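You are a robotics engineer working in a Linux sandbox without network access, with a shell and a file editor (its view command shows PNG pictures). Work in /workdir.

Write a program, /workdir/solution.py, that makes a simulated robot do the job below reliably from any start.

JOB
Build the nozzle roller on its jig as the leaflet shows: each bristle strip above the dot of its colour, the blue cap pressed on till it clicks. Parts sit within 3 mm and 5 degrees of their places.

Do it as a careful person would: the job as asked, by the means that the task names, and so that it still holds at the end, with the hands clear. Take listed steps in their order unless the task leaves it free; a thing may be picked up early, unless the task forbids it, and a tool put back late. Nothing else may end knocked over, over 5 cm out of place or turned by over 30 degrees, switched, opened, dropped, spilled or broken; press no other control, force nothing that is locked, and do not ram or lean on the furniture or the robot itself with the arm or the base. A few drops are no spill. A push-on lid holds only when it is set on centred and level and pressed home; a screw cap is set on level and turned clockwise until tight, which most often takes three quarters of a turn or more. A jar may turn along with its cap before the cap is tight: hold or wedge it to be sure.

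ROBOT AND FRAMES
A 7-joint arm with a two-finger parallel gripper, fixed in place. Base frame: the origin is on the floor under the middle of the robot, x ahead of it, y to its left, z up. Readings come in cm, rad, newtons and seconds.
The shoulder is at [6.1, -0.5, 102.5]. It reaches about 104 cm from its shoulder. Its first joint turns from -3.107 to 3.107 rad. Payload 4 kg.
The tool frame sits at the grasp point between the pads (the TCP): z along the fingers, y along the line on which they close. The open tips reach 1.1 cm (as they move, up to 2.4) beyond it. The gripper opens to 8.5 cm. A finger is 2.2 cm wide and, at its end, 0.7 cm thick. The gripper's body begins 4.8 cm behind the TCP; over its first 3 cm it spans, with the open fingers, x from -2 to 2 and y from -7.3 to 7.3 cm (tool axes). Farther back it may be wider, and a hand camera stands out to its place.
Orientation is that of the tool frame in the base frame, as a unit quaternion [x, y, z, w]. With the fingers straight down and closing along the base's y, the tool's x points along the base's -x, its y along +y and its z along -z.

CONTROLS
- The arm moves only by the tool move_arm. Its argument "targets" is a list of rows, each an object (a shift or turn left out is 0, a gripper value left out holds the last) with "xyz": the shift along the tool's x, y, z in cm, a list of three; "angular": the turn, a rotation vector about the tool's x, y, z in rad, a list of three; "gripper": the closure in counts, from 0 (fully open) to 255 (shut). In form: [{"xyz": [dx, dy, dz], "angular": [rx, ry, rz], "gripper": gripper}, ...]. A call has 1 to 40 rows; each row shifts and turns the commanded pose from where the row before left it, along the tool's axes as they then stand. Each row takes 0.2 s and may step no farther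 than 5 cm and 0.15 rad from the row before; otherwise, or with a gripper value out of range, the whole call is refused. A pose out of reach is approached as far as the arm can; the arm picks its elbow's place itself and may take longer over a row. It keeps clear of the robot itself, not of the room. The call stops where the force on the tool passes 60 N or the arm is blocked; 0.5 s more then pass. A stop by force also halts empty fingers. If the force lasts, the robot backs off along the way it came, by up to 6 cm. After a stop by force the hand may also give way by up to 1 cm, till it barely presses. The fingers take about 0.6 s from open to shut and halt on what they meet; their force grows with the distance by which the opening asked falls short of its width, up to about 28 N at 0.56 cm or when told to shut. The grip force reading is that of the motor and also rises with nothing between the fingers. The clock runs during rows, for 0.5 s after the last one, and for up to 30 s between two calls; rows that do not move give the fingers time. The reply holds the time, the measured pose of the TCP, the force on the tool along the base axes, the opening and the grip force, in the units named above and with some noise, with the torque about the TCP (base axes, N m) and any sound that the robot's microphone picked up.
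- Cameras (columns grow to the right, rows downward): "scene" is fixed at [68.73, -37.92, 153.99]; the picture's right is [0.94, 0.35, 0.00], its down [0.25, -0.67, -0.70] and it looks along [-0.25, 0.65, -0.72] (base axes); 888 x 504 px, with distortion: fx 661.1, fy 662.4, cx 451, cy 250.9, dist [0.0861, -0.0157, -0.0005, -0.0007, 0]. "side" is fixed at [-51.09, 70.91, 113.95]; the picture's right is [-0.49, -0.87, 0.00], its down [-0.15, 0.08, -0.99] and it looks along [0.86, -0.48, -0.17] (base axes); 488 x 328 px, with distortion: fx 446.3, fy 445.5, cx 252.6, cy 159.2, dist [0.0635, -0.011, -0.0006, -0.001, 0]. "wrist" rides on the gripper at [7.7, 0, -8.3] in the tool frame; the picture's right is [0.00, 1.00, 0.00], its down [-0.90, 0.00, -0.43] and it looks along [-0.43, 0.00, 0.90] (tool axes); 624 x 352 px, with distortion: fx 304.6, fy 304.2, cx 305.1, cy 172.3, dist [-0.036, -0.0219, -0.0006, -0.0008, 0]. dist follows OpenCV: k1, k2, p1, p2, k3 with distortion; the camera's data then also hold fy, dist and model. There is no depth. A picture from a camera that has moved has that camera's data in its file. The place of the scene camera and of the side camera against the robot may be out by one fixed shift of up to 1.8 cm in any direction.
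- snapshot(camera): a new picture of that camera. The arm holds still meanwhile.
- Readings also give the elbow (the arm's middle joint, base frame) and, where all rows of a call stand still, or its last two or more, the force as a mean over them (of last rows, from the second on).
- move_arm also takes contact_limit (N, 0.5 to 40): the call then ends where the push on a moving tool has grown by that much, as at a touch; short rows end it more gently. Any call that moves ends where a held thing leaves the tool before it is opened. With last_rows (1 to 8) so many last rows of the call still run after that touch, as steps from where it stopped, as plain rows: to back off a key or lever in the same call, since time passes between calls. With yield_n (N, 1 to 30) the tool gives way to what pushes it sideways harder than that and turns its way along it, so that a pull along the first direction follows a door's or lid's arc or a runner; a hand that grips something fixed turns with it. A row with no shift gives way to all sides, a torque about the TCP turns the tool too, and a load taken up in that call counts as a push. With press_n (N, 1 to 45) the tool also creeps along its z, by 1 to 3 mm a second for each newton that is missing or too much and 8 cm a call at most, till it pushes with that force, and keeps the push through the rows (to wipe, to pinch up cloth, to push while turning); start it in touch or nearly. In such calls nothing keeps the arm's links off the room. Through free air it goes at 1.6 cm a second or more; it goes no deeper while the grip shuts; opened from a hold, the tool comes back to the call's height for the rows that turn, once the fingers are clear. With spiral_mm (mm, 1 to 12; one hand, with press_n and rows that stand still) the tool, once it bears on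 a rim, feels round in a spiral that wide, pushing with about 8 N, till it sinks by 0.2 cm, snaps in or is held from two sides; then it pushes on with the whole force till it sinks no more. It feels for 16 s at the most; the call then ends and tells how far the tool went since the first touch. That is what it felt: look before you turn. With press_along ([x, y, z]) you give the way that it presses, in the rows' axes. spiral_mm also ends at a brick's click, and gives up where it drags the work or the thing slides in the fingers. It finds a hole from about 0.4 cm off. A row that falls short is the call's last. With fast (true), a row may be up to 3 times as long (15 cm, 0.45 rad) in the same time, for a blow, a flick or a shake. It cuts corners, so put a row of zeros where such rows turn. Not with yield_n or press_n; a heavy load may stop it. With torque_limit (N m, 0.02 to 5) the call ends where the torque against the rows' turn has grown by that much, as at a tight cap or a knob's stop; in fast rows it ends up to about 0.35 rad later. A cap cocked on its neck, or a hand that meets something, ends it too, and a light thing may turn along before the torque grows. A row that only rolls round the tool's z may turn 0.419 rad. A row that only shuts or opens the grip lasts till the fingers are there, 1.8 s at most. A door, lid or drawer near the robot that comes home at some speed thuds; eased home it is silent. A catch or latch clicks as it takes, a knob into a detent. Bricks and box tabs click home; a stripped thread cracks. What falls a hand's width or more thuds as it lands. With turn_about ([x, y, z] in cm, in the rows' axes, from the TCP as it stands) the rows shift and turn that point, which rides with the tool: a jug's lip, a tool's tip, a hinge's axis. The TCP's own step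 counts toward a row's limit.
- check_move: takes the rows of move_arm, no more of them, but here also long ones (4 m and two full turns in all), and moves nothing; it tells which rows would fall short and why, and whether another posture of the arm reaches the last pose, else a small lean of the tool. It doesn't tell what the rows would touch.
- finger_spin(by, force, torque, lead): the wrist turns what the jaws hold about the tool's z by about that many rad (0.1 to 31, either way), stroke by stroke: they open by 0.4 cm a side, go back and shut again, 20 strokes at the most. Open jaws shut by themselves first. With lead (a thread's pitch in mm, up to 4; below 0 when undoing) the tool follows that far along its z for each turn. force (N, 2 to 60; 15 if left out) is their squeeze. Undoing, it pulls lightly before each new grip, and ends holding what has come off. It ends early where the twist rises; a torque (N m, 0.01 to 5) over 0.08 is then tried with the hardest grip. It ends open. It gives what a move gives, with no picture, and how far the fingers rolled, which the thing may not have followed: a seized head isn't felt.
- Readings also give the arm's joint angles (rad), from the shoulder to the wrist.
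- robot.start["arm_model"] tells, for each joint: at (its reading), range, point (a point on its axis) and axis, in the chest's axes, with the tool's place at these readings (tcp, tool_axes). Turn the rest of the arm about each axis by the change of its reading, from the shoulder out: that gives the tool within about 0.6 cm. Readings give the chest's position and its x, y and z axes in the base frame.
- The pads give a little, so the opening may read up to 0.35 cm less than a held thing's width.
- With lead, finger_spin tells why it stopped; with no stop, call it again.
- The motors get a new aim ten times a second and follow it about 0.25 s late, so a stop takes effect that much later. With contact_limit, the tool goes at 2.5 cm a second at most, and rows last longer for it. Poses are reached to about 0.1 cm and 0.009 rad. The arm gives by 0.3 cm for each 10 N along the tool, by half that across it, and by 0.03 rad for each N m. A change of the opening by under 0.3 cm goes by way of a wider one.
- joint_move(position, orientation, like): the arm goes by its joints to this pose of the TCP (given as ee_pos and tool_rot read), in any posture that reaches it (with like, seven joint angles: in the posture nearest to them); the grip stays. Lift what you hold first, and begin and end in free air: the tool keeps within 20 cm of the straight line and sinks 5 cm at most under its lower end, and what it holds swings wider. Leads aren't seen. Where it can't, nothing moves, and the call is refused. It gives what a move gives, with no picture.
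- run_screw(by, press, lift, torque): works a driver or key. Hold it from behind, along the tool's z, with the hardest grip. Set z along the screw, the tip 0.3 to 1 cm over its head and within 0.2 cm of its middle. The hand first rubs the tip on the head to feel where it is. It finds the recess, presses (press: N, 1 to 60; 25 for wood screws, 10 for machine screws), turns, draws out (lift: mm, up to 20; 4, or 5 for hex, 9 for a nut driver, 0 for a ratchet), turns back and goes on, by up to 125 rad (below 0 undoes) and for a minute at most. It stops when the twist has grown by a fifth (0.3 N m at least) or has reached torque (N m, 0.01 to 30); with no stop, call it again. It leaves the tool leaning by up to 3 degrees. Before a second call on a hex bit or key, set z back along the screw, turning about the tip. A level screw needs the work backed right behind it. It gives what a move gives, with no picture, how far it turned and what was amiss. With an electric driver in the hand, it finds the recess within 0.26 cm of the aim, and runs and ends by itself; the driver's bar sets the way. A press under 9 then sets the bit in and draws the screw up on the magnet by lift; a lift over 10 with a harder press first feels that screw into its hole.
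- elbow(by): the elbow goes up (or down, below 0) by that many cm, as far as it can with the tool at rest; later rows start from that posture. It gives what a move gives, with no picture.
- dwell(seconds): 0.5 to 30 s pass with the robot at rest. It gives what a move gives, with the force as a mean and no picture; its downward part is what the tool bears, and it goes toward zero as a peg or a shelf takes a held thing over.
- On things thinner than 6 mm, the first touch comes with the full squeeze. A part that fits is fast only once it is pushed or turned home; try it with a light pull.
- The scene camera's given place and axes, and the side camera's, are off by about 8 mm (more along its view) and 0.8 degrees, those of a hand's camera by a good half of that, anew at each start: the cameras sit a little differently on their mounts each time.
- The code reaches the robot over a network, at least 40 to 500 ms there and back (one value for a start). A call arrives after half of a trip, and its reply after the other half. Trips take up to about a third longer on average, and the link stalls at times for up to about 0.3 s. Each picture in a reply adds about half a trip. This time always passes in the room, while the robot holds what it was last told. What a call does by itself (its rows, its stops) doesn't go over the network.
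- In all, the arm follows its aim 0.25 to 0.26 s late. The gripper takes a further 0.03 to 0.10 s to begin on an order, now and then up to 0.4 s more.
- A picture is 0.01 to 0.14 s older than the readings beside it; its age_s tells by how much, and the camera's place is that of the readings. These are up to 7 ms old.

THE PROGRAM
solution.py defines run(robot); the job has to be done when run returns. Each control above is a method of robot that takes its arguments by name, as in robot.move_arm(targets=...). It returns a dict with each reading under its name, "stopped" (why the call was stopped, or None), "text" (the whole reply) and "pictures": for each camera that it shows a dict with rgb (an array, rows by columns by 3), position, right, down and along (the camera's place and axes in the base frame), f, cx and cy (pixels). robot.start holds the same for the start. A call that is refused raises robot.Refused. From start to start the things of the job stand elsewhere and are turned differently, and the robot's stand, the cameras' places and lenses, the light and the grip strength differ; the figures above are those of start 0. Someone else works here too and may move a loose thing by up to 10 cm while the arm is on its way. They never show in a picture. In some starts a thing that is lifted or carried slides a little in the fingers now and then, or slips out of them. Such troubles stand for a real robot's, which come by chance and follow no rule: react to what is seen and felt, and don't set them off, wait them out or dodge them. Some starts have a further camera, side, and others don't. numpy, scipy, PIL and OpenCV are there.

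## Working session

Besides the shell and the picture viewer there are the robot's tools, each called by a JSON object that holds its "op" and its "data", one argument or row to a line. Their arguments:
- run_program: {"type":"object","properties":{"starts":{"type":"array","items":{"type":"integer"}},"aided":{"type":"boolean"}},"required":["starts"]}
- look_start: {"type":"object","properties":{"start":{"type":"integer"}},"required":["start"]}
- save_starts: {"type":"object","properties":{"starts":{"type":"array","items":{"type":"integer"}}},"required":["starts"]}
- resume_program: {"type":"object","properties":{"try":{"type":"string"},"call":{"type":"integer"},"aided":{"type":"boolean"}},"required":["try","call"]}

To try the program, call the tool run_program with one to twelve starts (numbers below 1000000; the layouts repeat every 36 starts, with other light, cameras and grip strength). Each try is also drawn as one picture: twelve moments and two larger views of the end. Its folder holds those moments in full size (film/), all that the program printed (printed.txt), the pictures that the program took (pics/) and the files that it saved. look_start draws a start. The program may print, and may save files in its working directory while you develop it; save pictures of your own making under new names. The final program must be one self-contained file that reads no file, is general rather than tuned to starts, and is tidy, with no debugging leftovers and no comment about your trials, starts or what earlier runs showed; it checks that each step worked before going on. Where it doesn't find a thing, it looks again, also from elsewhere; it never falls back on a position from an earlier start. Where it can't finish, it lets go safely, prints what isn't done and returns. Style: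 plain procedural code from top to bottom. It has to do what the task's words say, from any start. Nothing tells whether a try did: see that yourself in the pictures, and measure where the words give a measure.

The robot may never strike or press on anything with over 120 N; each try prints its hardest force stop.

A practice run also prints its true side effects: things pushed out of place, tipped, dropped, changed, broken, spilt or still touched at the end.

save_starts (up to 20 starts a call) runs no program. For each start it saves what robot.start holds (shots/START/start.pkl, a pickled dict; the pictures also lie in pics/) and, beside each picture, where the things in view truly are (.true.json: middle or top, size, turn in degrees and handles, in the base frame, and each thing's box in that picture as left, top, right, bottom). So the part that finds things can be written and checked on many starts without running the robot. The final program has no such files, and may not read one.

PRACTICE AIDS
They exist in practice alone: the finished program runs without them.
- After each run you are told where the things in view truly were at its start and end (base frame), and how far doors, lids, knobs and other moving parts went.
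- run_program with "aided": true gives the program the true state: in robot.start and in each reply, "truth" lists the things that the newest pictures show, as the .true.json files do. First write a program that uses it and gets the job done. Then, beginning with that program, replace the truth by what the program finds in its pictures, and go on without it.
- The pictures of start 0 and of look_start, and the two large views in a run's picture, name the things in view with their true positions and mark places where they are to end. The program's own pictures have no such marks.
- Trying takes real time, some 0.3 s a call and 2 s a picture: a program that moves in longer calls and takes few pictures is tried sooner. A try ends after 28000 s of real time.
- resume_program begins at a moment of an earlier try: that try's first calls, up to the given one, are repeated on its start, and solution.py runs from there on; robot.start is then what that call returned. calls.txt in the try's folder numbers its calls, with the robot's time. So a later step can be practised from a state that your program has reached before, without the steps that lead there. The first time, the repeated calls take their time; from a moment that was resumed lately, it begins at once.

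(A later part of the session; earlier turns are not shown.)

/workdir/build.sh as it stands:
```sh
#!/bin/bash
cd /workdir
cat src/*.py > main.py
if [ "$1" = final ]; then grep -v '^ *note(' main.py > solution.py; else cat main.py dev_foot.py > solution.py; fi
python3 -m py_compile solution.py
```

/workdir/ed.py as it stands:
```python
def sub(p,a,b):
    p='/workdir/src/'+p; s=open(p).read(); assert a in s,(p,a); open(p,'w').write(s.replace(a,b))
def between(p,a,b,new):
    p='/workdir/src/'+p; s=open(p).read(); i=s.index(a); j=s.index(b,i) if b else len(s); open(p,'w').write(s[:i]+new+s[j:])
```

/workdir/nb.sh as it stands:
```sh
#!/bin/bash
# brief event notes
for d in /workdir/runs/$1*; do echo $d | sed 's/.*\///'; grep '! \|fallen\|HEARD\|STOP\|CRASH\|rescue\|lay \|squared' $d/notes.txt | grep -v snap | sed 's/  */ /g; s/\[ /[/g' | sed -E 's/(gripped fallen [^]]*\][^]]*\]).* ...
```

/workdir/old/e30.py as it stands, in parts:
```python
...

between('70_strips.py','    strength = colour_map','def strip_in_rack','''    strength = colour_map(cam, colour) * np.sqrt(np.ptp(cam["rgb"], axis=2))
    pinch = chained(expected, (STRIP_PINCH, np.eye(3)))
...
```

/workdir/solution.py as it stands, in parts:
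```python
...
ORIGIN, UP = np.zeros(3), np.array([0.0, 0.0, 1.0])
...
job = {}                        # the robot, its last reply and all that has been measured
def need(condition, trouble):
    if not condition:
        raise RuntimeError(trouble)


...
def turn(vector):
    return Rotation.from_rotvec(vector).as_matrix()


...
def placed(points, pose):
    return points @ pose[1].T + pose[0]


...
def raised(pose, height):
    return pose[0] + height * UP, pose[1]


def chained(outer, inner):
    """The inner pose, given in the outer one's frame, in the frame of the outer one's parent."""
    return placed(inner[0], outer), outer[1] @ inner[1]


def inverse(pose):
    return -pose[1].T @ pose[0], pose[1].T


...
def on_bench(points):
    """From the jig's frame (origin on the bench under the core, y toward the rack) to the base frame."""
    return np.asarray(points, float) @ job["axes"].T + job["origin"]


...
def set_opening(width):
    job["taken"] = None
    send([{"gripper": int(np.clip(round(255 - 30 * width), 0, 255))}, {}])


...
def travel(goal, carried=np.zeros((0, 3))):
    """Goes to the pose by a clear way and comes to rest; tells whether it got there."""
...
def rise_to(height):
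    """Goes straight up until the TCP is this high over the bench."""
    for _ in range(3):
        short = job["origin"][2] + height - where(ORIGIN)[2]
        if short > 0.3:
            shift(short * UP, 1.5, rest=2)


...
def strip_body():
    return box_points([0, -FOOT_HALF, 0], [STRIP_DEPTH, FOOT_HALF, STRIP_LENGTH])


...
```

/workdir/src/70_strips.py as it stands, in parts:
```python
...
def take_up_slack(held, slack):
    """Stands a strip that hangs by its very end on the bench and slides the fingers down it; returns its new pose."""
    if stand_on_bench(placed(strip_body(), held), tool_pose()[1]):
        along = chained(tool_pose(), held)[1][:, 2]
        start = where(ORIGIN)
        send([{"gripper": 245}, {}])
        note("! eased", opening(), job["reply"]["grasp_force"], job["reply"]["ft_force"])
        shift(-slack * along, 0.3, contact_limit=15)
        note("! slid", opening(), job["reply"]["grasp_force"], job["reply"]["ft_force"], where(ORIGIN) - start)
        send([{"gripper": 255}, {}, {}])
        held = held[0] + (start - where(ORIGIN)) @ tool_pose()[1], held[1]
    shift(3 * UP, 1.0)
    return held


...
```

```bash
cd /workdir && cat > dev_s.py <<'E'

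_take_strip, _easiest = take_strip, easiest_grip
_done = set()
def take_strip(index, slot):
    global easiest_grip
    first = index not in _done; _done.add(index)
    if index in (0, 1) and first:
        easiest_grip = lambda stops: raised(_easiest(stops), 2.4)
        held = _take_strip(index, slot); easiest_grip = _easiest
        return held and (held[0] - 2.4 * UP, held[1])
    held = _take_strip(index, slot)
    if index == 2 and first and held:
        pose = on_bench([7.6, -0.5, 2.5]), job['axes'] @ turn([-0.45, 0, 0]) @ turn(-np.pi / 2 * UP)
        travel(chained(pose, inverse(held)), placed(strip_body(), held)); set_opening(2.0); rise_to(30)
        return None
    return held
def fit_discs(): pass
E
./build.sh && cat dev_s.py >> solution.py && python3 -m py_compile solution.py && echo built
```

```text
built
```

{"op": "run_program", "data": {
  "starts": [14,5]
}}

```text
start 14: the program ran to its end; ended at 1258 s after 438 calls; force stops 0; side effects: none; picture: runs/029_start14/film.png
truly, at the start (base frame, cm): yellow bristle strip middle [44.9, 34.3, 78.5], turned -45.0 degrees; green bristle strip middle [52.0, 41.4, 78.5], turned -45.0 degrees; yellow bristle strip middle [55.5, 44.9, 78.5], turned -45.0 degrees; green bristle strip middle [48.4, 37.8, 78.5], turned -45.0 degrees; red thread guard middle [59.9, 22.0, 72.4], turned 44.0 degrees; white toothed pulley middle [44.5, 26.0, 72.6], turned -114.0 degrees; sealed bearing middle [64.2, 6.4, 72.4], turned 162.0 degrees; blue bearing cap middle [59.5, 12.1, 72.9], turned 41.0 degrees
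truly, at the end (base frame, cm): yellow bristle strip middle [61.4, 34.8, 80.2], turned 135.0 degrees; green bristle strip middle [52.0, 41.4, 78.5], turned -45.0 degrees; yellow bristle strip middle [64.4, 31.8, 80.2], turned -45.0 degrees; green bristle strip middle [63.8, 42.5, 73.2], turned -139.0 degrees; red thread guard middle [59.9, 22.0, 72.4], turned 44.0 degrees; white toothed pulley middle [44.5, 26.0, 72.6], turned -114.0 degrees; sealed bearing middle [64.2, 6.4, 72.4], turned 162.0 degrees; blue bearing cap middle [59.5, 12.1, 72.9], turned 41.0 degrees; leaflet middle [69.2, 48.5, 86.8], turned -47.0 degrees
truly, parts that move: way bar (green end pushed in: it drives in; red: o slides from -5 (shut) to 5 (open) mm: -5 at the start, -5 to -5 on the way, -5 at the end; electric cross screwdriver shaft turns from 0 (shut) to 360 (open) degrees: 0 at the start, 0 to 0 on the way, 0 at the end
Stopped: a green strip could not be fitted.
Not done: green strip, green strip, guard, pulley, bearing, cap, last check of the strips

start 5: the program ran to its end; ended at 673 s after 261 calls; force stops 0; side effects: none; picture: runs/029_start5/film.png
truly, at the start (base frame, cm): yellow bristle strip middle [44.9, 20.2, 78.5], turned -45.0 degrees; green bristle strip middle [52.0, 27.2, 78.5], turned -45.0 degrees; yellow bristle strip middle [55.5, 30.8, 78.5], turned -45.0 degrees; green bristle strip middle [48.4, 23.7, 78.5], turned -45.0 degrees; red thread guard middle [38.6, 17.1, 72.4], turned -57.0 degrees; white toothed pulley middle [74.0, 15.2, 72.6], turned 77.0 degrees; sealed bearing middle [62.0, -4.7, 72.4], turned 154.0 degrees; blue bearing cap middle [65.4, 5.2, 72.9], turned 90.0 degrees; electric cross screwdriver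 middle [41.6, 54.4, 87.9], turned -45.0 degrees; red belt middle [22.6, 38.8, 74.1], turned -45.0 degrees
truly, at the end (base frame, cm): yellow bristle strip middle [61.4, 20.6, 80.1], turned 136.0 degrees; green bristle strip middle [61.4, 17.6, 80.2], turned -136.0 degrees; yellow bristle strip middle [64.5, 17.6, 80.2], turned -46.0 degrees; green bristle strip middle [64.4, 20.6, 80.2], turned 44.0 degrees; red thread guard middle [38.6, 17.1, 72.4], turned -57.0 degrees; white toothed pulley middle [74.0, 15.2, 72.6], turned 77.0 degrees; sealed bearing middle [62.0, -4.7, 72.4], turned 154.0 degrees; blue bearing cap middle [65.4, 5.2, 72.9], turned 90.0 degrees; leaflet middle [75.8, 30.5, 86.8], turned -44.0 degrees; red scrap tray middle [37.3, 34.5, 73.2], turned -45.0 degrees; electric cross screwdriver middle [41.6, 54.4, 87.9], turned -45.0 degrees
truly, parts that move: way bar (green end pushed in: it drives in; red: o slides from -5 (shut) to 5 (open) mm: -5 at the start, -5 to -5 on the way, -5 at the end; electric cross screwdriver shaft turns from 0 (shut) to 360 (open) degrees: 0 at the start, 0 to 0 on the way, 0 at the end
Not done: guard, pulley, bearing, cap
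```

```bash
cd /workdir; ./nb.sh 029 | grep -v "not in"; grep -h "leaflet at" runs/029*/notes.txt; grep -h "strip fit 0\|depth" runs/029_start14/notes.txt | head -14 | sed 's/  */ /g' | cut -c1-110
```

```text
029_start14
37 ! stand 0.90 [-12.87 4.16 13.86 ]
40 ! eased 0.43 11.5 [-0.1, 0.1, 0.1]
41 ! slid 0.43 10.7 [-0.3, -0.3, -0.8] [0.17 -0.01 -0.61]
45 ! stand 1. [-12.93 4.01 13.23]
48 ! eased 0.43 11.3 [1.0, -0.3, 0.3]
49 ! slid 0.43 10.9 [-1.8, -0.2, 12.4] [0.22 0.08 -1.18]
76 ! stand 0.85 [-0.98 -16.14 13.76]
79 ! eased 0.4 11. [-0.3, 0.4, -0.3]
80 ! slid 0.45 11. [0.0, -0.2, 11.5] [0.17 -0.02 -1.04]
137 fallen 0.69 0. [7.82 5.91 0.39] [0.07 0.99 -0.01] -0.13
137 ! no plan inf
137 ! no drag
162 fallen 0.31 0.00 [-1.43 0.46 -2.98] [-0.43 -0.03 0.89] 0.15
187 fallen 0.69 0. [7.89 5.97 0.36] [0.08 0.99 -0.01] 0.06
187 ! no plan inf
187 ! no drag
212 fallen 0.31 -0.00 [-1.41 0.32 -3.13] [0.47 0.13 -0.86] -0.29
237 fallen 0.68 0. [7.84 5.88 0.34] [-0.08 -0.99 0.02] -0.09
237 ! no plan inf
237 ! no drag
262 fallen 0.32 0.00 [-1.00 0.80 -2.85] [0.51 0.10 -0.85 ] 0.36
287 fallen 0.70 0. [7.82 5.90 -0.11] [0.08 0.99 0.01] -0.62
287 ! no plan inf
287 ! no drag
312 fallen 0.32 0.00 [-1.03 0.77 -2.84] [0.51 0.10 -0.85] 0.38
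337 fallen 0.72 0. [7.66 5.97 0.82] [0.07 0.99 0.00] 0.75
337 ! no plan inf
337 ! no drag
362 fallen 0.31 0.00 [-1.72 0.27 -3.06] [0.39 0.00 -0.91] 0.06
387 fallen 0.72 0. [7.42 5.92 1.17] [0.09 0.99 -0.00] 0.94
387 ! no plan inf
387 ! no drag
412 fallen 0.31 -0.00 [-1.42 0.17 -3.16 ] [0.46 0.10 -0.87] -0.25
437 fallen 0.30 0. [7.56 3.88 0.14] [0.02 0.99 -0.02] 0.15
437 ! stopped a green strip could not be fitted
029_start5
37 ! stand 0.93 [-12.90 4.24 13.24]
40 ! eased 0.39 5.8 [-0.8, 0.0, 0.3]
41 ! slid 0.44 5.6 [-0.2, 0.0, 7.7] [0.11 -0.12 -1.65]
75 ! stand 0.85 [1.02 -16.07 13.79]
78 ! eased 0.4 5.8 [1.2, 0.2, -0.3]
79 ! slid 0.4 5.6 [-0.1, 0.9, 8.2] [0.06 0.02 -1.93]
134 fallen 0.90 0.01 [7.48 6.05 1.14 ] [0. 1. 0.00] 1.
134 rescue 5.07 0.42 1.3 False [3.03 -0. 3.44] [0.29 0.02 -0.95]
141 gripped fallen 0.41 [0.1, -0.8, -0.1] [0.04 -0.05 0.07]
142 lay 1.43 [-12.52 -5.65 2.99] [-0.56 0.13 -0.81]
172 fallen 0.93 0.02 [-11.91 -3.30 0.31 ] [0.26 0.96 -0.00] -0.05
172 rescue 0.16 2.3 1.3 True [1.15 2.31 11.19] [0.16 0.62 -0.76]
178 gripped fallen 2.35 [-0.4, -0.2, 0.3] [-0.04 0.02 0.04]
233 squared 0.4 [-0.3, -0.1, -0.5] 0.77
241 squared 0.45 [0.9, -1.2, 0.4] 0.77
250 squared 0.44 [0.0, 0.0, -0.4] 0.77
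258 squared 0.44 [-0.3, 0.8, 0.4] 0.77
[24 43s] leaflet at 6.974 6.487 -0.
[24 43s] leaflet at 11.002 -1.105 1.146
[37 82s] strip fit 0 0.941 0.078 0.672 [-0.064 0.115 -2.466] [ 0.006 -0.002 -0. ]
[45 111s] strip fit 0 0.966 0.026 0.793 [ 0.149 -0.065 0.015] [-0.003 0.008 -0. ]
[53 135s] strip fit 0 0.961 0.01 0.81 [-0.035 -0.081 -0.025] [-0.003 -0.003 -0.001]
[58 146s] depth 1.368 [ 0.056 -0.038 -1.368] [ 0.638 -0.351 -0.6 ]
[76 187s] strip fit 0 0.946 0.02 0.897 [ 0.212 -0.048 -2.373] [ 0.009 -0.009 -0. ]
[84 207s] strip fit 0 0.939 0.004 0.862 [ 0.209 0.033 -0.005] [-0.008 0.023 0. ]
[86 211s] strip fit 0 0.975 0.007 0.879 [ 0.028 -0.001 -0.024] [-0.001 0.001 0. ]
[91 220s] depth 1.358 [ 0.038 0.062 -1.358] [ 1.203 -0.208 -1.1 ]
```

```bash
cd /workdir && grep -H "leaflet at" runs/0{19,2?}_*/notes.txt | sed -E 's/.*start([0-9]+).*at ([^ ]*) ([^ ]*).*/\1 \2 \3/' | sort -n -u -k1,1 | awk '{printf "%s:(%.1f,%.1f) ", $1,$2,$3}'; echo; cat > p.py <<'E'
from ed import *
sub('70_strips.py','contact_limit=15','contact_limit=25')
E
python3 p.py; cat > dev_s.py <<'E'

_take_strip = take_strip
_done = set()
def take_strip(index, slot):
    first = index not in _done; _done.add(index)
    need(index == 0, 'test over')
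    held = _take_strip(index, slot)
    if first and held:
        foot = job['blocks']['leaflet']['middle'][0] - 6
        pose = on_bench([min(7.3, (5.5 + foot) / 2), -1.5, 2.0]), job['axes'] @ turn([-0.45, 0, 0]) @ turn(np.pi * UP)
        travel(chained(pose, inverse(held)), placed(strip_body(), held)); set_opening(2.0); rise_to(30)
        return None
    return held
E
./build.sh && cat dev_s.py >> solution.py && python3 -m py_compile solution.py && echo built
```

```text
0:(14.2,0.3) 1:(14.2,0.3) 2:(8.2,10.9) 3:(10.7,0.9) 4:(12.5,1.9) 5:(10.9,-1.1) 6:(13.3,0.5) 8:(14.2,0.3) 9:(14.2,0.4) 10:(10.2,8.0) 11:(14.2,0.3) 12:(11.8,0.4) 13:(11.1,0.9) 14:(7.0,6.5) 16:(12.9,2.0) 17:(13.7,8.0) 18:(14.2,0.3) 19:(11.1,1.5) 20:(14.2,0.3) 22:(12.1,7.0) 23:(12.7,0.2) 24:(13.5,2.7) 25:(6.8,5.8) 26:(11.0,0.0) 27:(12.5,1.2) 31:(9.6,7.5) 33:(13.0,5.3) 
built
```

{"op": "run_program", "data": {
  "starts": [3,31,19]
}}

```text
start 3: the program ran to its end; ended at 1065 s after 366 calls; force stops 0; side effects: none; picture: runs/030_start3/film.png
truly, at the start (base frame, cm): yellow bristle strip middle [48.4, 30.8, 78.5], turned -45.0 degrees; green bristle strip middle [55.5, 37.8, 78.5], turned -45.0 degrees; yellow bristle strip middle [59.0, 41.4, 78.5], turned -45.0 degrees; green bristle strip middle [52.0, 34.3, 78.5], turned -45.0 degrees; red thread guard middle [68.7, 18.3, 72.4], turned 108.0 degrees; white toothed pulley middle [65.3, 9.3, 72.6], turned 114.0 degrees; sealed bearing middle [55.2, 22.3, 72.4], turned 24.0 degrees; blue bearing cap middle [56.5, 28.9, 72.9], turned 13.0 degrees; red belt middle [26.1, 49.4, 74.1], turned -45.0 degrees; electric cross screwdriver middle [45.2, 65.0, 87.9], turned -45.0 degrees; red scrap tray middle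 [40.9, 45.1, 73.2], turned -45.0 degrees; cross head screw middle [28.1, 62.9, 78.1], turned -45.0 degrees
truly, at the end (base frame, cm): yellow bristle strip middle [68.7, 40.6, 72.3], turned 50.0 degrees; green bristle strip middle [55.5, 37.8, 78.5], turned -45.0 degrees; yellow bristle strip middle [59.0, 41.4, 78.5], turned -45.0 degrees; green bristle strip middle [52.0, 34.3, 78.5], turned -45.0 degrees; red thread guard middle [68.7, 18.3, 72.4], turned 108.0 degrees; white toothed pulley middle [65.3, 9.3, 72.6], turned 114.0 degrees; sealed bearing middle [55.2, 22.3, 72.4], turned 24.0 degrees; blue bearing cap middle [56.5, 28.9, 72.9], turned 13.0 degrees; leaflet middle [77.5, 42.5, 86.8], turned -40.0 degrees; electric cross screwdriver middle [45.2, 65.0, 87.9], turned -45.0 degrees; red scrap tray middle [40.9, 45.1, 73.2], turned -45.0 degrees; way bar (green end pushed in: it drives in; red: o middle [45.5, 65.3, 82.8], slid to -0.5 (shut -0.5, open 0.5); electric cross screwdriver shaft middle [45.1, 64.9, 77.5], turned to 0.0 degrees (shut 0.0, open 360.0)
truly, parts that move: way bar (green end pushed in: it drives in; red: o slides from -5 (shut) to 5 (open) mm: -5 at the start, -5 to -5 on the way, -5 at the end; electric cross screwdriver shaft turns from 0 (shut) to 360 (open) degrees: 0 at the start, 0 to 0 on the way, 0 at the end
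Stopped: a yellow strip could not be fitted.
Not done: yellow strip, yellow strip, green strip, green strip, guard, pulley, bearing, cap, last check of the strips

start 31: the program ran to its end; ended at 1483 s after 436 calls; force stops 0; side effects: none; picture: runs/030_start31/film.png
truly, at the start (base frame, cm): yellow bristle strip middle [48.4, 47.0, 78.5], turned -135.0 degrees; green bristle strip middle [55.5, 39.9, 78.5], turned -135.0 degrees; yellow bristle strip middle [59.0, 36.4, 78.5], turned -135.0 degrees; green bristle strip middle [52.0, 43.5, 78.5], turned -135.0 degrees; red thread guard middle [31.2, 32.6, 72.4], turned 90.0 degrees; white toothed pulley middle [38.4, 24.3, 72.6], turned 95.0 degrees; sealed bearing middle [45.5, 3.8, 72.4], turned -108.0 degrees; blue bearing cap middle [23.0, 31.8, 72.9], turned -24.0 degrees
truly, at the end (base frame, cm): yellow bristle strip middle [52.3, 23.5, 72.3], turned -42.0 degrees; green bristle strip middle [55.5, 39.9, 78.5], turned -135.0 degrees; yellow bristle strip middle [59.0, 36.4, 78.5], turned -135.0 degrees; green bristle strip middle [52.0, 43.5, 78.5], turned -135.0 degrees; red thread guard middle [31.2, 32.6, 72.4], turned 90.0 degrees; white toothed pulley middle [38.4, 24.3, 72.6], turned 95.0 degrees; sealed bearing middle [45.5, 3.8, 72.4], turned -108.0 degrees; blue bearing cap middle [23.0, 31.8, 72.9], turned -24.0 degrees; leaflet middle [63.7, 22.6, 86.8], turned -141.0 degrees; electric cross screwdriver middle [82.7, 50.3, 87.9], turned -135.0 degrees; way bar (green end pushed in: it drives in; red: o middle [83.0, 49.9, 82.8], slid to -0.5 (shut -0.5, open 0.5); red scrap tray middle [62.8, 54.6, 73.2], turned -135.0 degrees; electric cross screwdriver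 shaft middle [82.6, 50.3, 77.5], turned to 0.0 degrees (shut 0.0, open 360.0)
truly, parts that move: way bar (green end pushed in: it drives in; red: o slides from -5 (shut) to 5 (open) mm: -5 at the start, -5 to -5 on the way, -5 at the end; electric cross screwdriver shaft turns from 0 (shut) to 360 (open) degrees: 0 at the start, 0 to 0 on the way, 0 at the end
Stopped: a yellow strip could not be fitted.
Not done: yellow strip, yellow strip, green strip, green strip, guard, pulley, bearing, cap, last check of the strips

start 19: the program ran to its end; ended at 1024 s after 367 calls; force stops 0; side effects: none; picture: runs/030_start19/film.png
truly, at the start (base frame, cm): yellow bristle strip middle [44.9, 20.2, 78.5], turned -45.0 degrees; green bristle strip middle [52.0, 27.2, 78.5], turned -45.0 degrees; yellow bristle strip middle [55.5, 30.8, 78.5], turned -45.0 degrees; green bristle strip middle [48.4, 23.7, 78.5], turned -45.0 degrees; red thread guard middle [66.6, -0.6, 72.4], turned 63.0 degrees; white toothed pulley middle [50.0, 6.5, 72.6], turned 146.0 degrees; sealed bearing middle [39.7, 16.2, 72.4], turned -32.0 degrees; blue bearing cap middle [51.6, 17.5, 72.9], turned -85.0 degrees
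truly, at the end (base frame, cm): yellow bristle strip middle [66.2, 30.5, 72.3], turned 42.0 degrees; green bristle strip middle [52.0, 27.2, 78.5], turned -45.0 degrees; yellow bristle strip middle [55.5, 30.8, 78.5], turned -45.0 degrees; green bristle strip middle [48.4, 23.7, 78.5], turned -45.0 degrees; red thread guard middle [66.6, -0.6, 72.4], turned 63.0 degrees; white toothed pulley middle [50.0, 6.5, 72.6], turned 146.0 degrees; sealed bearing middle [39.7, 16.2, 72.4], turned -32.0 degrees; blue bearing cap middle [51.6, 17.5, 72.9], turned -85.0 degrees; leaflet middle [74.4, 32.0, 86.8], turned -50.0 degrees; electric cross screwdriver middle [41.6, 54.4, 87.9], turned -45.0 degrees; red scrap tray middle [37.3, 34.5, 73.2], turned -45.0 degrees; way bar (green end pushed in: it drives in; red: o middle [42.0, 54.7, 82.8], slid to -0.5 (shut -0.5, open 0.5)
truly, parts that move: way bar (green end pushed in: it drives in; red: o slides from -5 (shut) to 5 (open) mm: -5 at the start, -5 to -5 on the way, -5 at the end; electric cross screwdriver shaft turns from 0 (shut) to 360 (open) degrees: 0 at the start, 0 to 0 on the way, 0 at the end
Stopped: a yellow strip could not be fitted.
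Not done: yellow strip, yellow strip, green strip, green strip, guard, pulley, bearing, cap, last check of the strips
```

```bash
cd /workdir; ./nb.sh 030 | grep -v "not in\|no plan inf"
```

```text
030_start19
66 fallen 0.94 0.03 [10.43 5.76 0.33] [-0.04 -0.99 -0.00] -0.19
66 ! no drag
91 fallen 0.94 0.03 [10.43 5.74 0.32] [0.04 0.99 0.01] -0.18
91 ! no drag
116 fallen 0.94 0.03 [10.43 5.74 0.35] [-0.04 -0.99 -0.00] -0.19
116 ! no drag
141 fallen 0.93 0.03 [10.43 5.73 0.28 ] [-0.04 -0.99 -0.01] -0.15
141 ! no drag
166 fallen 0.94 0.03 [10.44 5.76 0.31] [-0.04 -0.99 -0.00] -0.16
166 ! no drag
191 fallen 0.93 0.03 [10.43 5.74 0.32] [-0.04 -0.99 -0.01] -0.16
191 ! no drag
216 fallen 0.94 0.03 [10.44 5.75 0.33] [-0.04 -0.99 -0.00] -0.16
216 ! no drag
241 fallen 0.93 0.03 [10.43 5.75 0.13] [-0.04 -0.99 -0.00] 0.28
241 ! no drag
266 fallen 0.94 0.03 [10.44 5.73 0.30] [-0.04 -0.99 -0.00] -0.18
266 ! no drag
291 fallen 0.93 0.03 [10.44 5.75 0.16] [-0.04 -0.99 -0.00] 0.27
291 ! no drag
316 fallen 0.93 0.03 [10.43 5.76 0.38] [-0.04 -0.99 0. ] -0.20
316 ! no drag
341 fallen 0.93 0.03 [10.43 5.74 0.31] [-0.04 -0.99 -0.01 ] -0.17
341 ! no drag
366 fallen 0.94 0.03 [10.44 5.76 0.31] [-0.04 -0.99 -0.00] -0.20
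366 ! no drag
366 ! stopped a yellow strip could not be fitted
030_start3
64 fallen 0.94 0.02 [9.40 6.11 0.31] [0.09 -0.99 -0.01] -0.16
64 ! no drag
89 fallen 0.93 0.02 [9.40 6.13 0.31] [0.09 -0.99 -0.01] -0.16
89 ! no drag
114 fallen 0.93 0.02 [9.41 6.11 0.32] [0.09 -0.99 -0.01] -0.16
114 ! no drag
139 fallen 0.93 0.02 [9.41 6.12 0.31] [0.09 -0.99 -0.01] -0.16
139 ! no drag
164 fallen 0.94 0.02 [9.41 6.11 0.3 ] [0.09 -0.99 -0.01] -0.15
164 ! no drag
189 fallen 0.94 0.02 [9.41 6.12 0.30] [0.09 -0.99 -0.01] -0.15
189 ! no drag
214 fallen 0.94 0.03 [9.41 6.11 0.29] [0.09 -0.99 -0.01] -0.16
214 ! no drag
239 fallen 0.93 0.02 [9.42 6.11 0.28] [0.09 -0.99 -0.01] -0.15
239 ! no drag
265 fallen 0.94 0.02 [9.40 6.12 0.33] [0.09 -0.99 -0.01 ] -0.15
265 ! no drag
290 fallen 0.94 0.02 [9.42 6.12 0.28] [0.09 -0.99 -0.01] -0.16
290 ! no drag
315 fallen 0.94 0.02 [9.41 6.12 0.29 ] [0.09 -0.99 -0.01] -0.16
315 ! no drag
340 fallen 0.94 0.02 [9.40 6.12 0.29] [0.09 -0.99 -0.01] -0.16
340 ! no drag
365 fallen 0.93 0.02 [9.4 6.12 0.30] [0.09 -0.99 -0.01 ] -0.16
365 ! no drag
365 ! stopped a yellow strip could not be fitted
030_start31
62 fallen 0.92 0.01 [7.92 5.17 0.20] [0.02 -1. 0.00] 0.26
62 ! no drag
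87 fallen 0.94 0.02 [7.93 5.14 0.25] [-0.02 1. 0.01] -0.11
87 ! drag -16.3 [8.47 10.41 2.88] [-0.5 1. 0. ] [0.13 0.09 -0.98]
118 fallen 0.94 0.02 [7.74 5.57 0.25] [-0.02 1. 0.01] -0.1
118 ! drag -16.01 [8.12 10.90 2.96] [0. 1. 0.] [0.15 0.17 -0.97]
149 fallen 0.93 0.02 [7.72 5.96 0.33] [-0.02 1. 0.00] -0.13
149 ! drag -16.02 [8.12 10.64 3.06] [0. 1. 0.] [0.24 0.27 -0.92]
179 fallen 0.93 0.01 [7.77 6.34 0.29] [-0.03 0.99 0.00] -0.13
179 ! drag -11.25 [8.38 11.64 2.91] [-0.5 -3. 0. ] [0.11 0.12 -0.98]
210 fallen 0.94 0.02 [7.48 4.85 0.28] [-0.03 0.99 0.01] -0.10
210 ! drag -10.40 [7.47 9.66 2.75] [0. -3. 0.] [0.01 0.00 -1. ]
242 fallen 0.93 0.02 [7.33 3.71 0.30] [0.05 -0.99 -0.01] -0.03
242 ! drag -16.89 [7.38 8.86 2.80] [0.5 1. 0. ] [0.03 0.07 -0.99]
273 fallen 0.93 0.03 [7.28 3.78 0.33] [-0.04 0.99 0.01] -0.17
273 ! drag -8.24 [7.81 8.14 2.95] [-0. -4. 0.] [0.11 -0.08 -0.99 ]
304 fallen 0.93 0.02 [7.24 1.68 0.36 ] [-0.04 0.99 0.01] -0.20
304 ! drag -14.82 [7.46 6.08 2.95] [0.5 3. 0. ] [0.05 -0.13 -0.99 ]
335 fallen 0.93 0.02 [7.38 2.17 0.30] [-0.05 0.99 0.01] -0.13
335 ! drag -14.44 [7.83 7.40 2.99] [0.5 3. 0. ] [0.17 0.11 -0.97]
366 fallen 0.93 0.02 [7.38 2.32 0.38] [-0.05 0.99 0.02] -0.11
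366 ! drag -7.77 [7.66 6.54 3.10] [-0. -4. 0.] [0.12 -0.16 -0.97]
397 fallen 0.92 0.01 [7.37 0.32 0.38] [0.06 -0.99 -0.01] -0.21
397 ! drag -8.89 [7.84 5.16 3.07] [0. -3. 0.] [0.10 -0.33 -0.93]
429 fallen 0.92 0.01 [7.41 -1.09 0.35] [0.06 -0.99 -0.01] -0.19
429 ! drag -14.5 [7.88 3.19 3.01] [0. 4. 0.] [0.08 -0.15 -0.98]
435 ! stopped a yellow strip could not be fitted
```

```bash
cd /workdir && ls && wc -l src/* && cat build.sh && cat src/10_head* src/15_const* src/20_geom*
```

```text
__pycache__
base.py
build.sh
cam.py
dev_d.py
dev_drop.py
dev_foot.py
dev_s.py
dev_t.py
dev_x.py
ed.py
lay.py
main.py
mkres.py
nb.sh
nn.sh
offline.py
old
p.py
pics
runs
sheet.py
shots
sm.py
sm.sh
solution.py
src
start0
truth.py
u28.py
u30.py
u31.py
u32.py
u33.py
u34.py
u35.py
u36.py
u37.py
u40.py
u41.py
u42.py
u43.py
u44.py
u45.py
u46.py
u47.py
u48.py
u49.py
u50.py
v
   13 src/10_head.py
   41 src/15_const.py
   74 src/20_geom.py
  111 src/30_pics.py
   26 src/35_fit.py
  142 src/40_room.py
  294 src/50_move.py
  311 src/60_survey.py
  176 src/70_strips.py
  281 src/80_discs.py
  222 src/85_fallen.py
  112 src/87_astray.py
   75 src/90_run.py
 1878 total
#!/bin/bash
cd /workdir
cat src/*.py > main.py
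if [ "$1" = final ]; then grep -v '^ *note(' main.py > solution.py; else cat main.py dev_foot.py > solution.py; fi
python3 -m py_compile solution.py
"""Builds the nozzle roller: four bristle strips, guard, pulley, bearing and cap.

Lengths are in cm, angles in rad, forces in N. A pose is a pair (position, rotation matrix).
"""
import itertools

import cv2
import numpy as np
from scipy import ndimage
from scipy.optimize import least_squares
from scipy.spatial.transform import Rotation

ORIGIN, UP = np.zeros(3), np.array([0.0, 0.0, 1.0])

# Sizes of the workpieces and fixtures; heights count from the bench top.
BENCH_HEIGHT = 72.0             # first guess only, the jig fit measures it
PLATE_HALF, PLATE_TOP = 5.5, 1.2
DOT_CIRCLE, DOT_RADIUS = 3.7, 0.81
CORE_RADIUS, CORE_FOOT, CORE_TOP = 1.77, 2.2, 14.2
SHAFT_RADIUS, SHAFT_TOP = 0.4, 18.0
SLOT_FLOOR, SLOT_HALF, NECK_HALF = 0.92, 0.467, 0.25
STRIP_LENGTH, STRIP_DEPTH, FOOT_HALF, FOOT_THICK = 11.9, 2.3, 0.41, 0.23
WEB_HALF, WEB_DEPTH, BRISTLE_INSET = 0.21, 1.1, 0.3
STRIP_RADIUS = 0.98             # from the core's axis to the back of a seated strip
STRIP_PINCH = np.array([1.75, 0.0, 10.4])     # the middle of the patch that the pads hold
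STRIP_MIDDLE = np.array([STRIP_DEPTH, 0.0, STRIP_LENGTH]) / 2
RACK_TOP, RACK_STRIP_TOP = 3.6, 12.5
TRAY_TOP = 2.4
NEXT_STATION = 36.0             # the hand keeps off the bench beyond this, on the rack's side
LEAFLET_HALF, LEAFLET_TOP, LEAFLET_SLOPE, LEAFLET_FOOT = 21.2, 29.7, 0.32, 12.0
LEAFLET_MARK = np.array([1.45, -10.1, 4.8])   # the blue middle of its top view, from the middle of its lower edge
DISCS = {"guard": {"radius": 2.05, "height": 0.9, "seat": 14.2},
         "pulley": {"radius": 1.41, "height": 1.2, "seat": 15.1},
         "bearing": {"radius": 1.1, "height": 0.8, "seat": 16.3},
         "cap": {"radius": 1.52, "height": 1.8, "seat": 16.5}}
BORE_RADIUS = 0.43
SEAL_INNER, SEAL_OUTER, SEAL_TOP = 0.6, 0.94, 0.72    # the bearing's black ring

# Hue, spread of hue (degrees) and least saturation.
COLOURS = {"purple": (270, 24, 0.3), "blue": (220, 20, 0.42), "green": (135, 38, 0.3),
           "yellow": (49, 12, 0.61), "red": (358, 14, 0.45)}

# The wrist camera in the tool frame, and how far its view is tipped toward the fingers.
CAMERA_PLACE, CAMERA_TIP = np.array([7.7, 0.0, -8.3]), np.radians(25.5)

LOOK_HEIGHT = 6.0               # how far above its grasp the hand stops to look at a part
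PLAN_STEP = 0.15                # grid of the bench plan on which the round parts are sought

job = {}                        # the robot, its last reply and all that has been measured


def need(condition, trouble):
    if not condition:
        raise RuntimeError(trouble)


# ---------------------------------------------------------------- geometry

def turn(vector):
    return Rotation.from_rotvec(vector).as_matrix()


def turn_of(matrix):
    return Rotation.from_matrix(matrix).as_rotvec()


def unit(vectors):
    return vectors / np.maximum(np.linalg.norm(vectors, axis=-1, keepdims=True), 1e-9)


def wrap(angle):
    return (angle + np.pi) % (2 * np.pi) - np.pi


def toward(angle):
    """Level unit vector(s) at this angle from the base's x."""
    return np.stack([np.cos(angle), np.sin(angle), np.zeros_like(angle, float)], -1)


def bearing_of(vector):
    return np.arctan2(vector[1], vector[0])


def placed(points, pose):
    return points @ pose[1].T + pose[0]


def moved(pose, change):
    """The pose shifted and turned in its own axes."""
    return pose[0] + pose[1] @ change[:3], pose[1] @ turn(change[3:])


def raised(pose, height):
    return pose[0] + height * UP, pose[1]


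def chained(outer, inner):
    """The inner pose, given in the outer one's frame, in the frame of the outer one's parent."""
    return placed(inner[0], outer), outer[1] @ inner[1]


def inverse(pose):
    return -pose[1].T @ pose[0], pose[1].T


def hand_down(heading, lean=0.0):
    """Fingers down, the camera looking toward heading; lean tips the fingers that way too."""
    return turn(heading * UP) @ turn([0.0, -lean, 0.0]) @ np.diag([-1.0, 1.0, -1.0])


def lattice(*axes):
    return np.stack(np.meshgrid(*axes, indexing="ij"), -1).reshape(-1, len(axes)).astype(float)


def circle(radius, height, count):
    """Points and tangents of a level circle."""
    angles = (np.arange(count) + 0.5) * 2 * np.pi / count
    return radius * toward(angles) + height * UP, toward(angles + np.pi / 2)


def segment(start, end, count):
    """Points and tangents of a straight edge."""
    start, end = np.array(start, float), np.array(end, float)
    return np.linspace(start, end, count), np.tile(unit(end - start), (count, 1))


def joined(pieces):
    return tuple(np.concatenate(column) for column in zip(*pieces))
```

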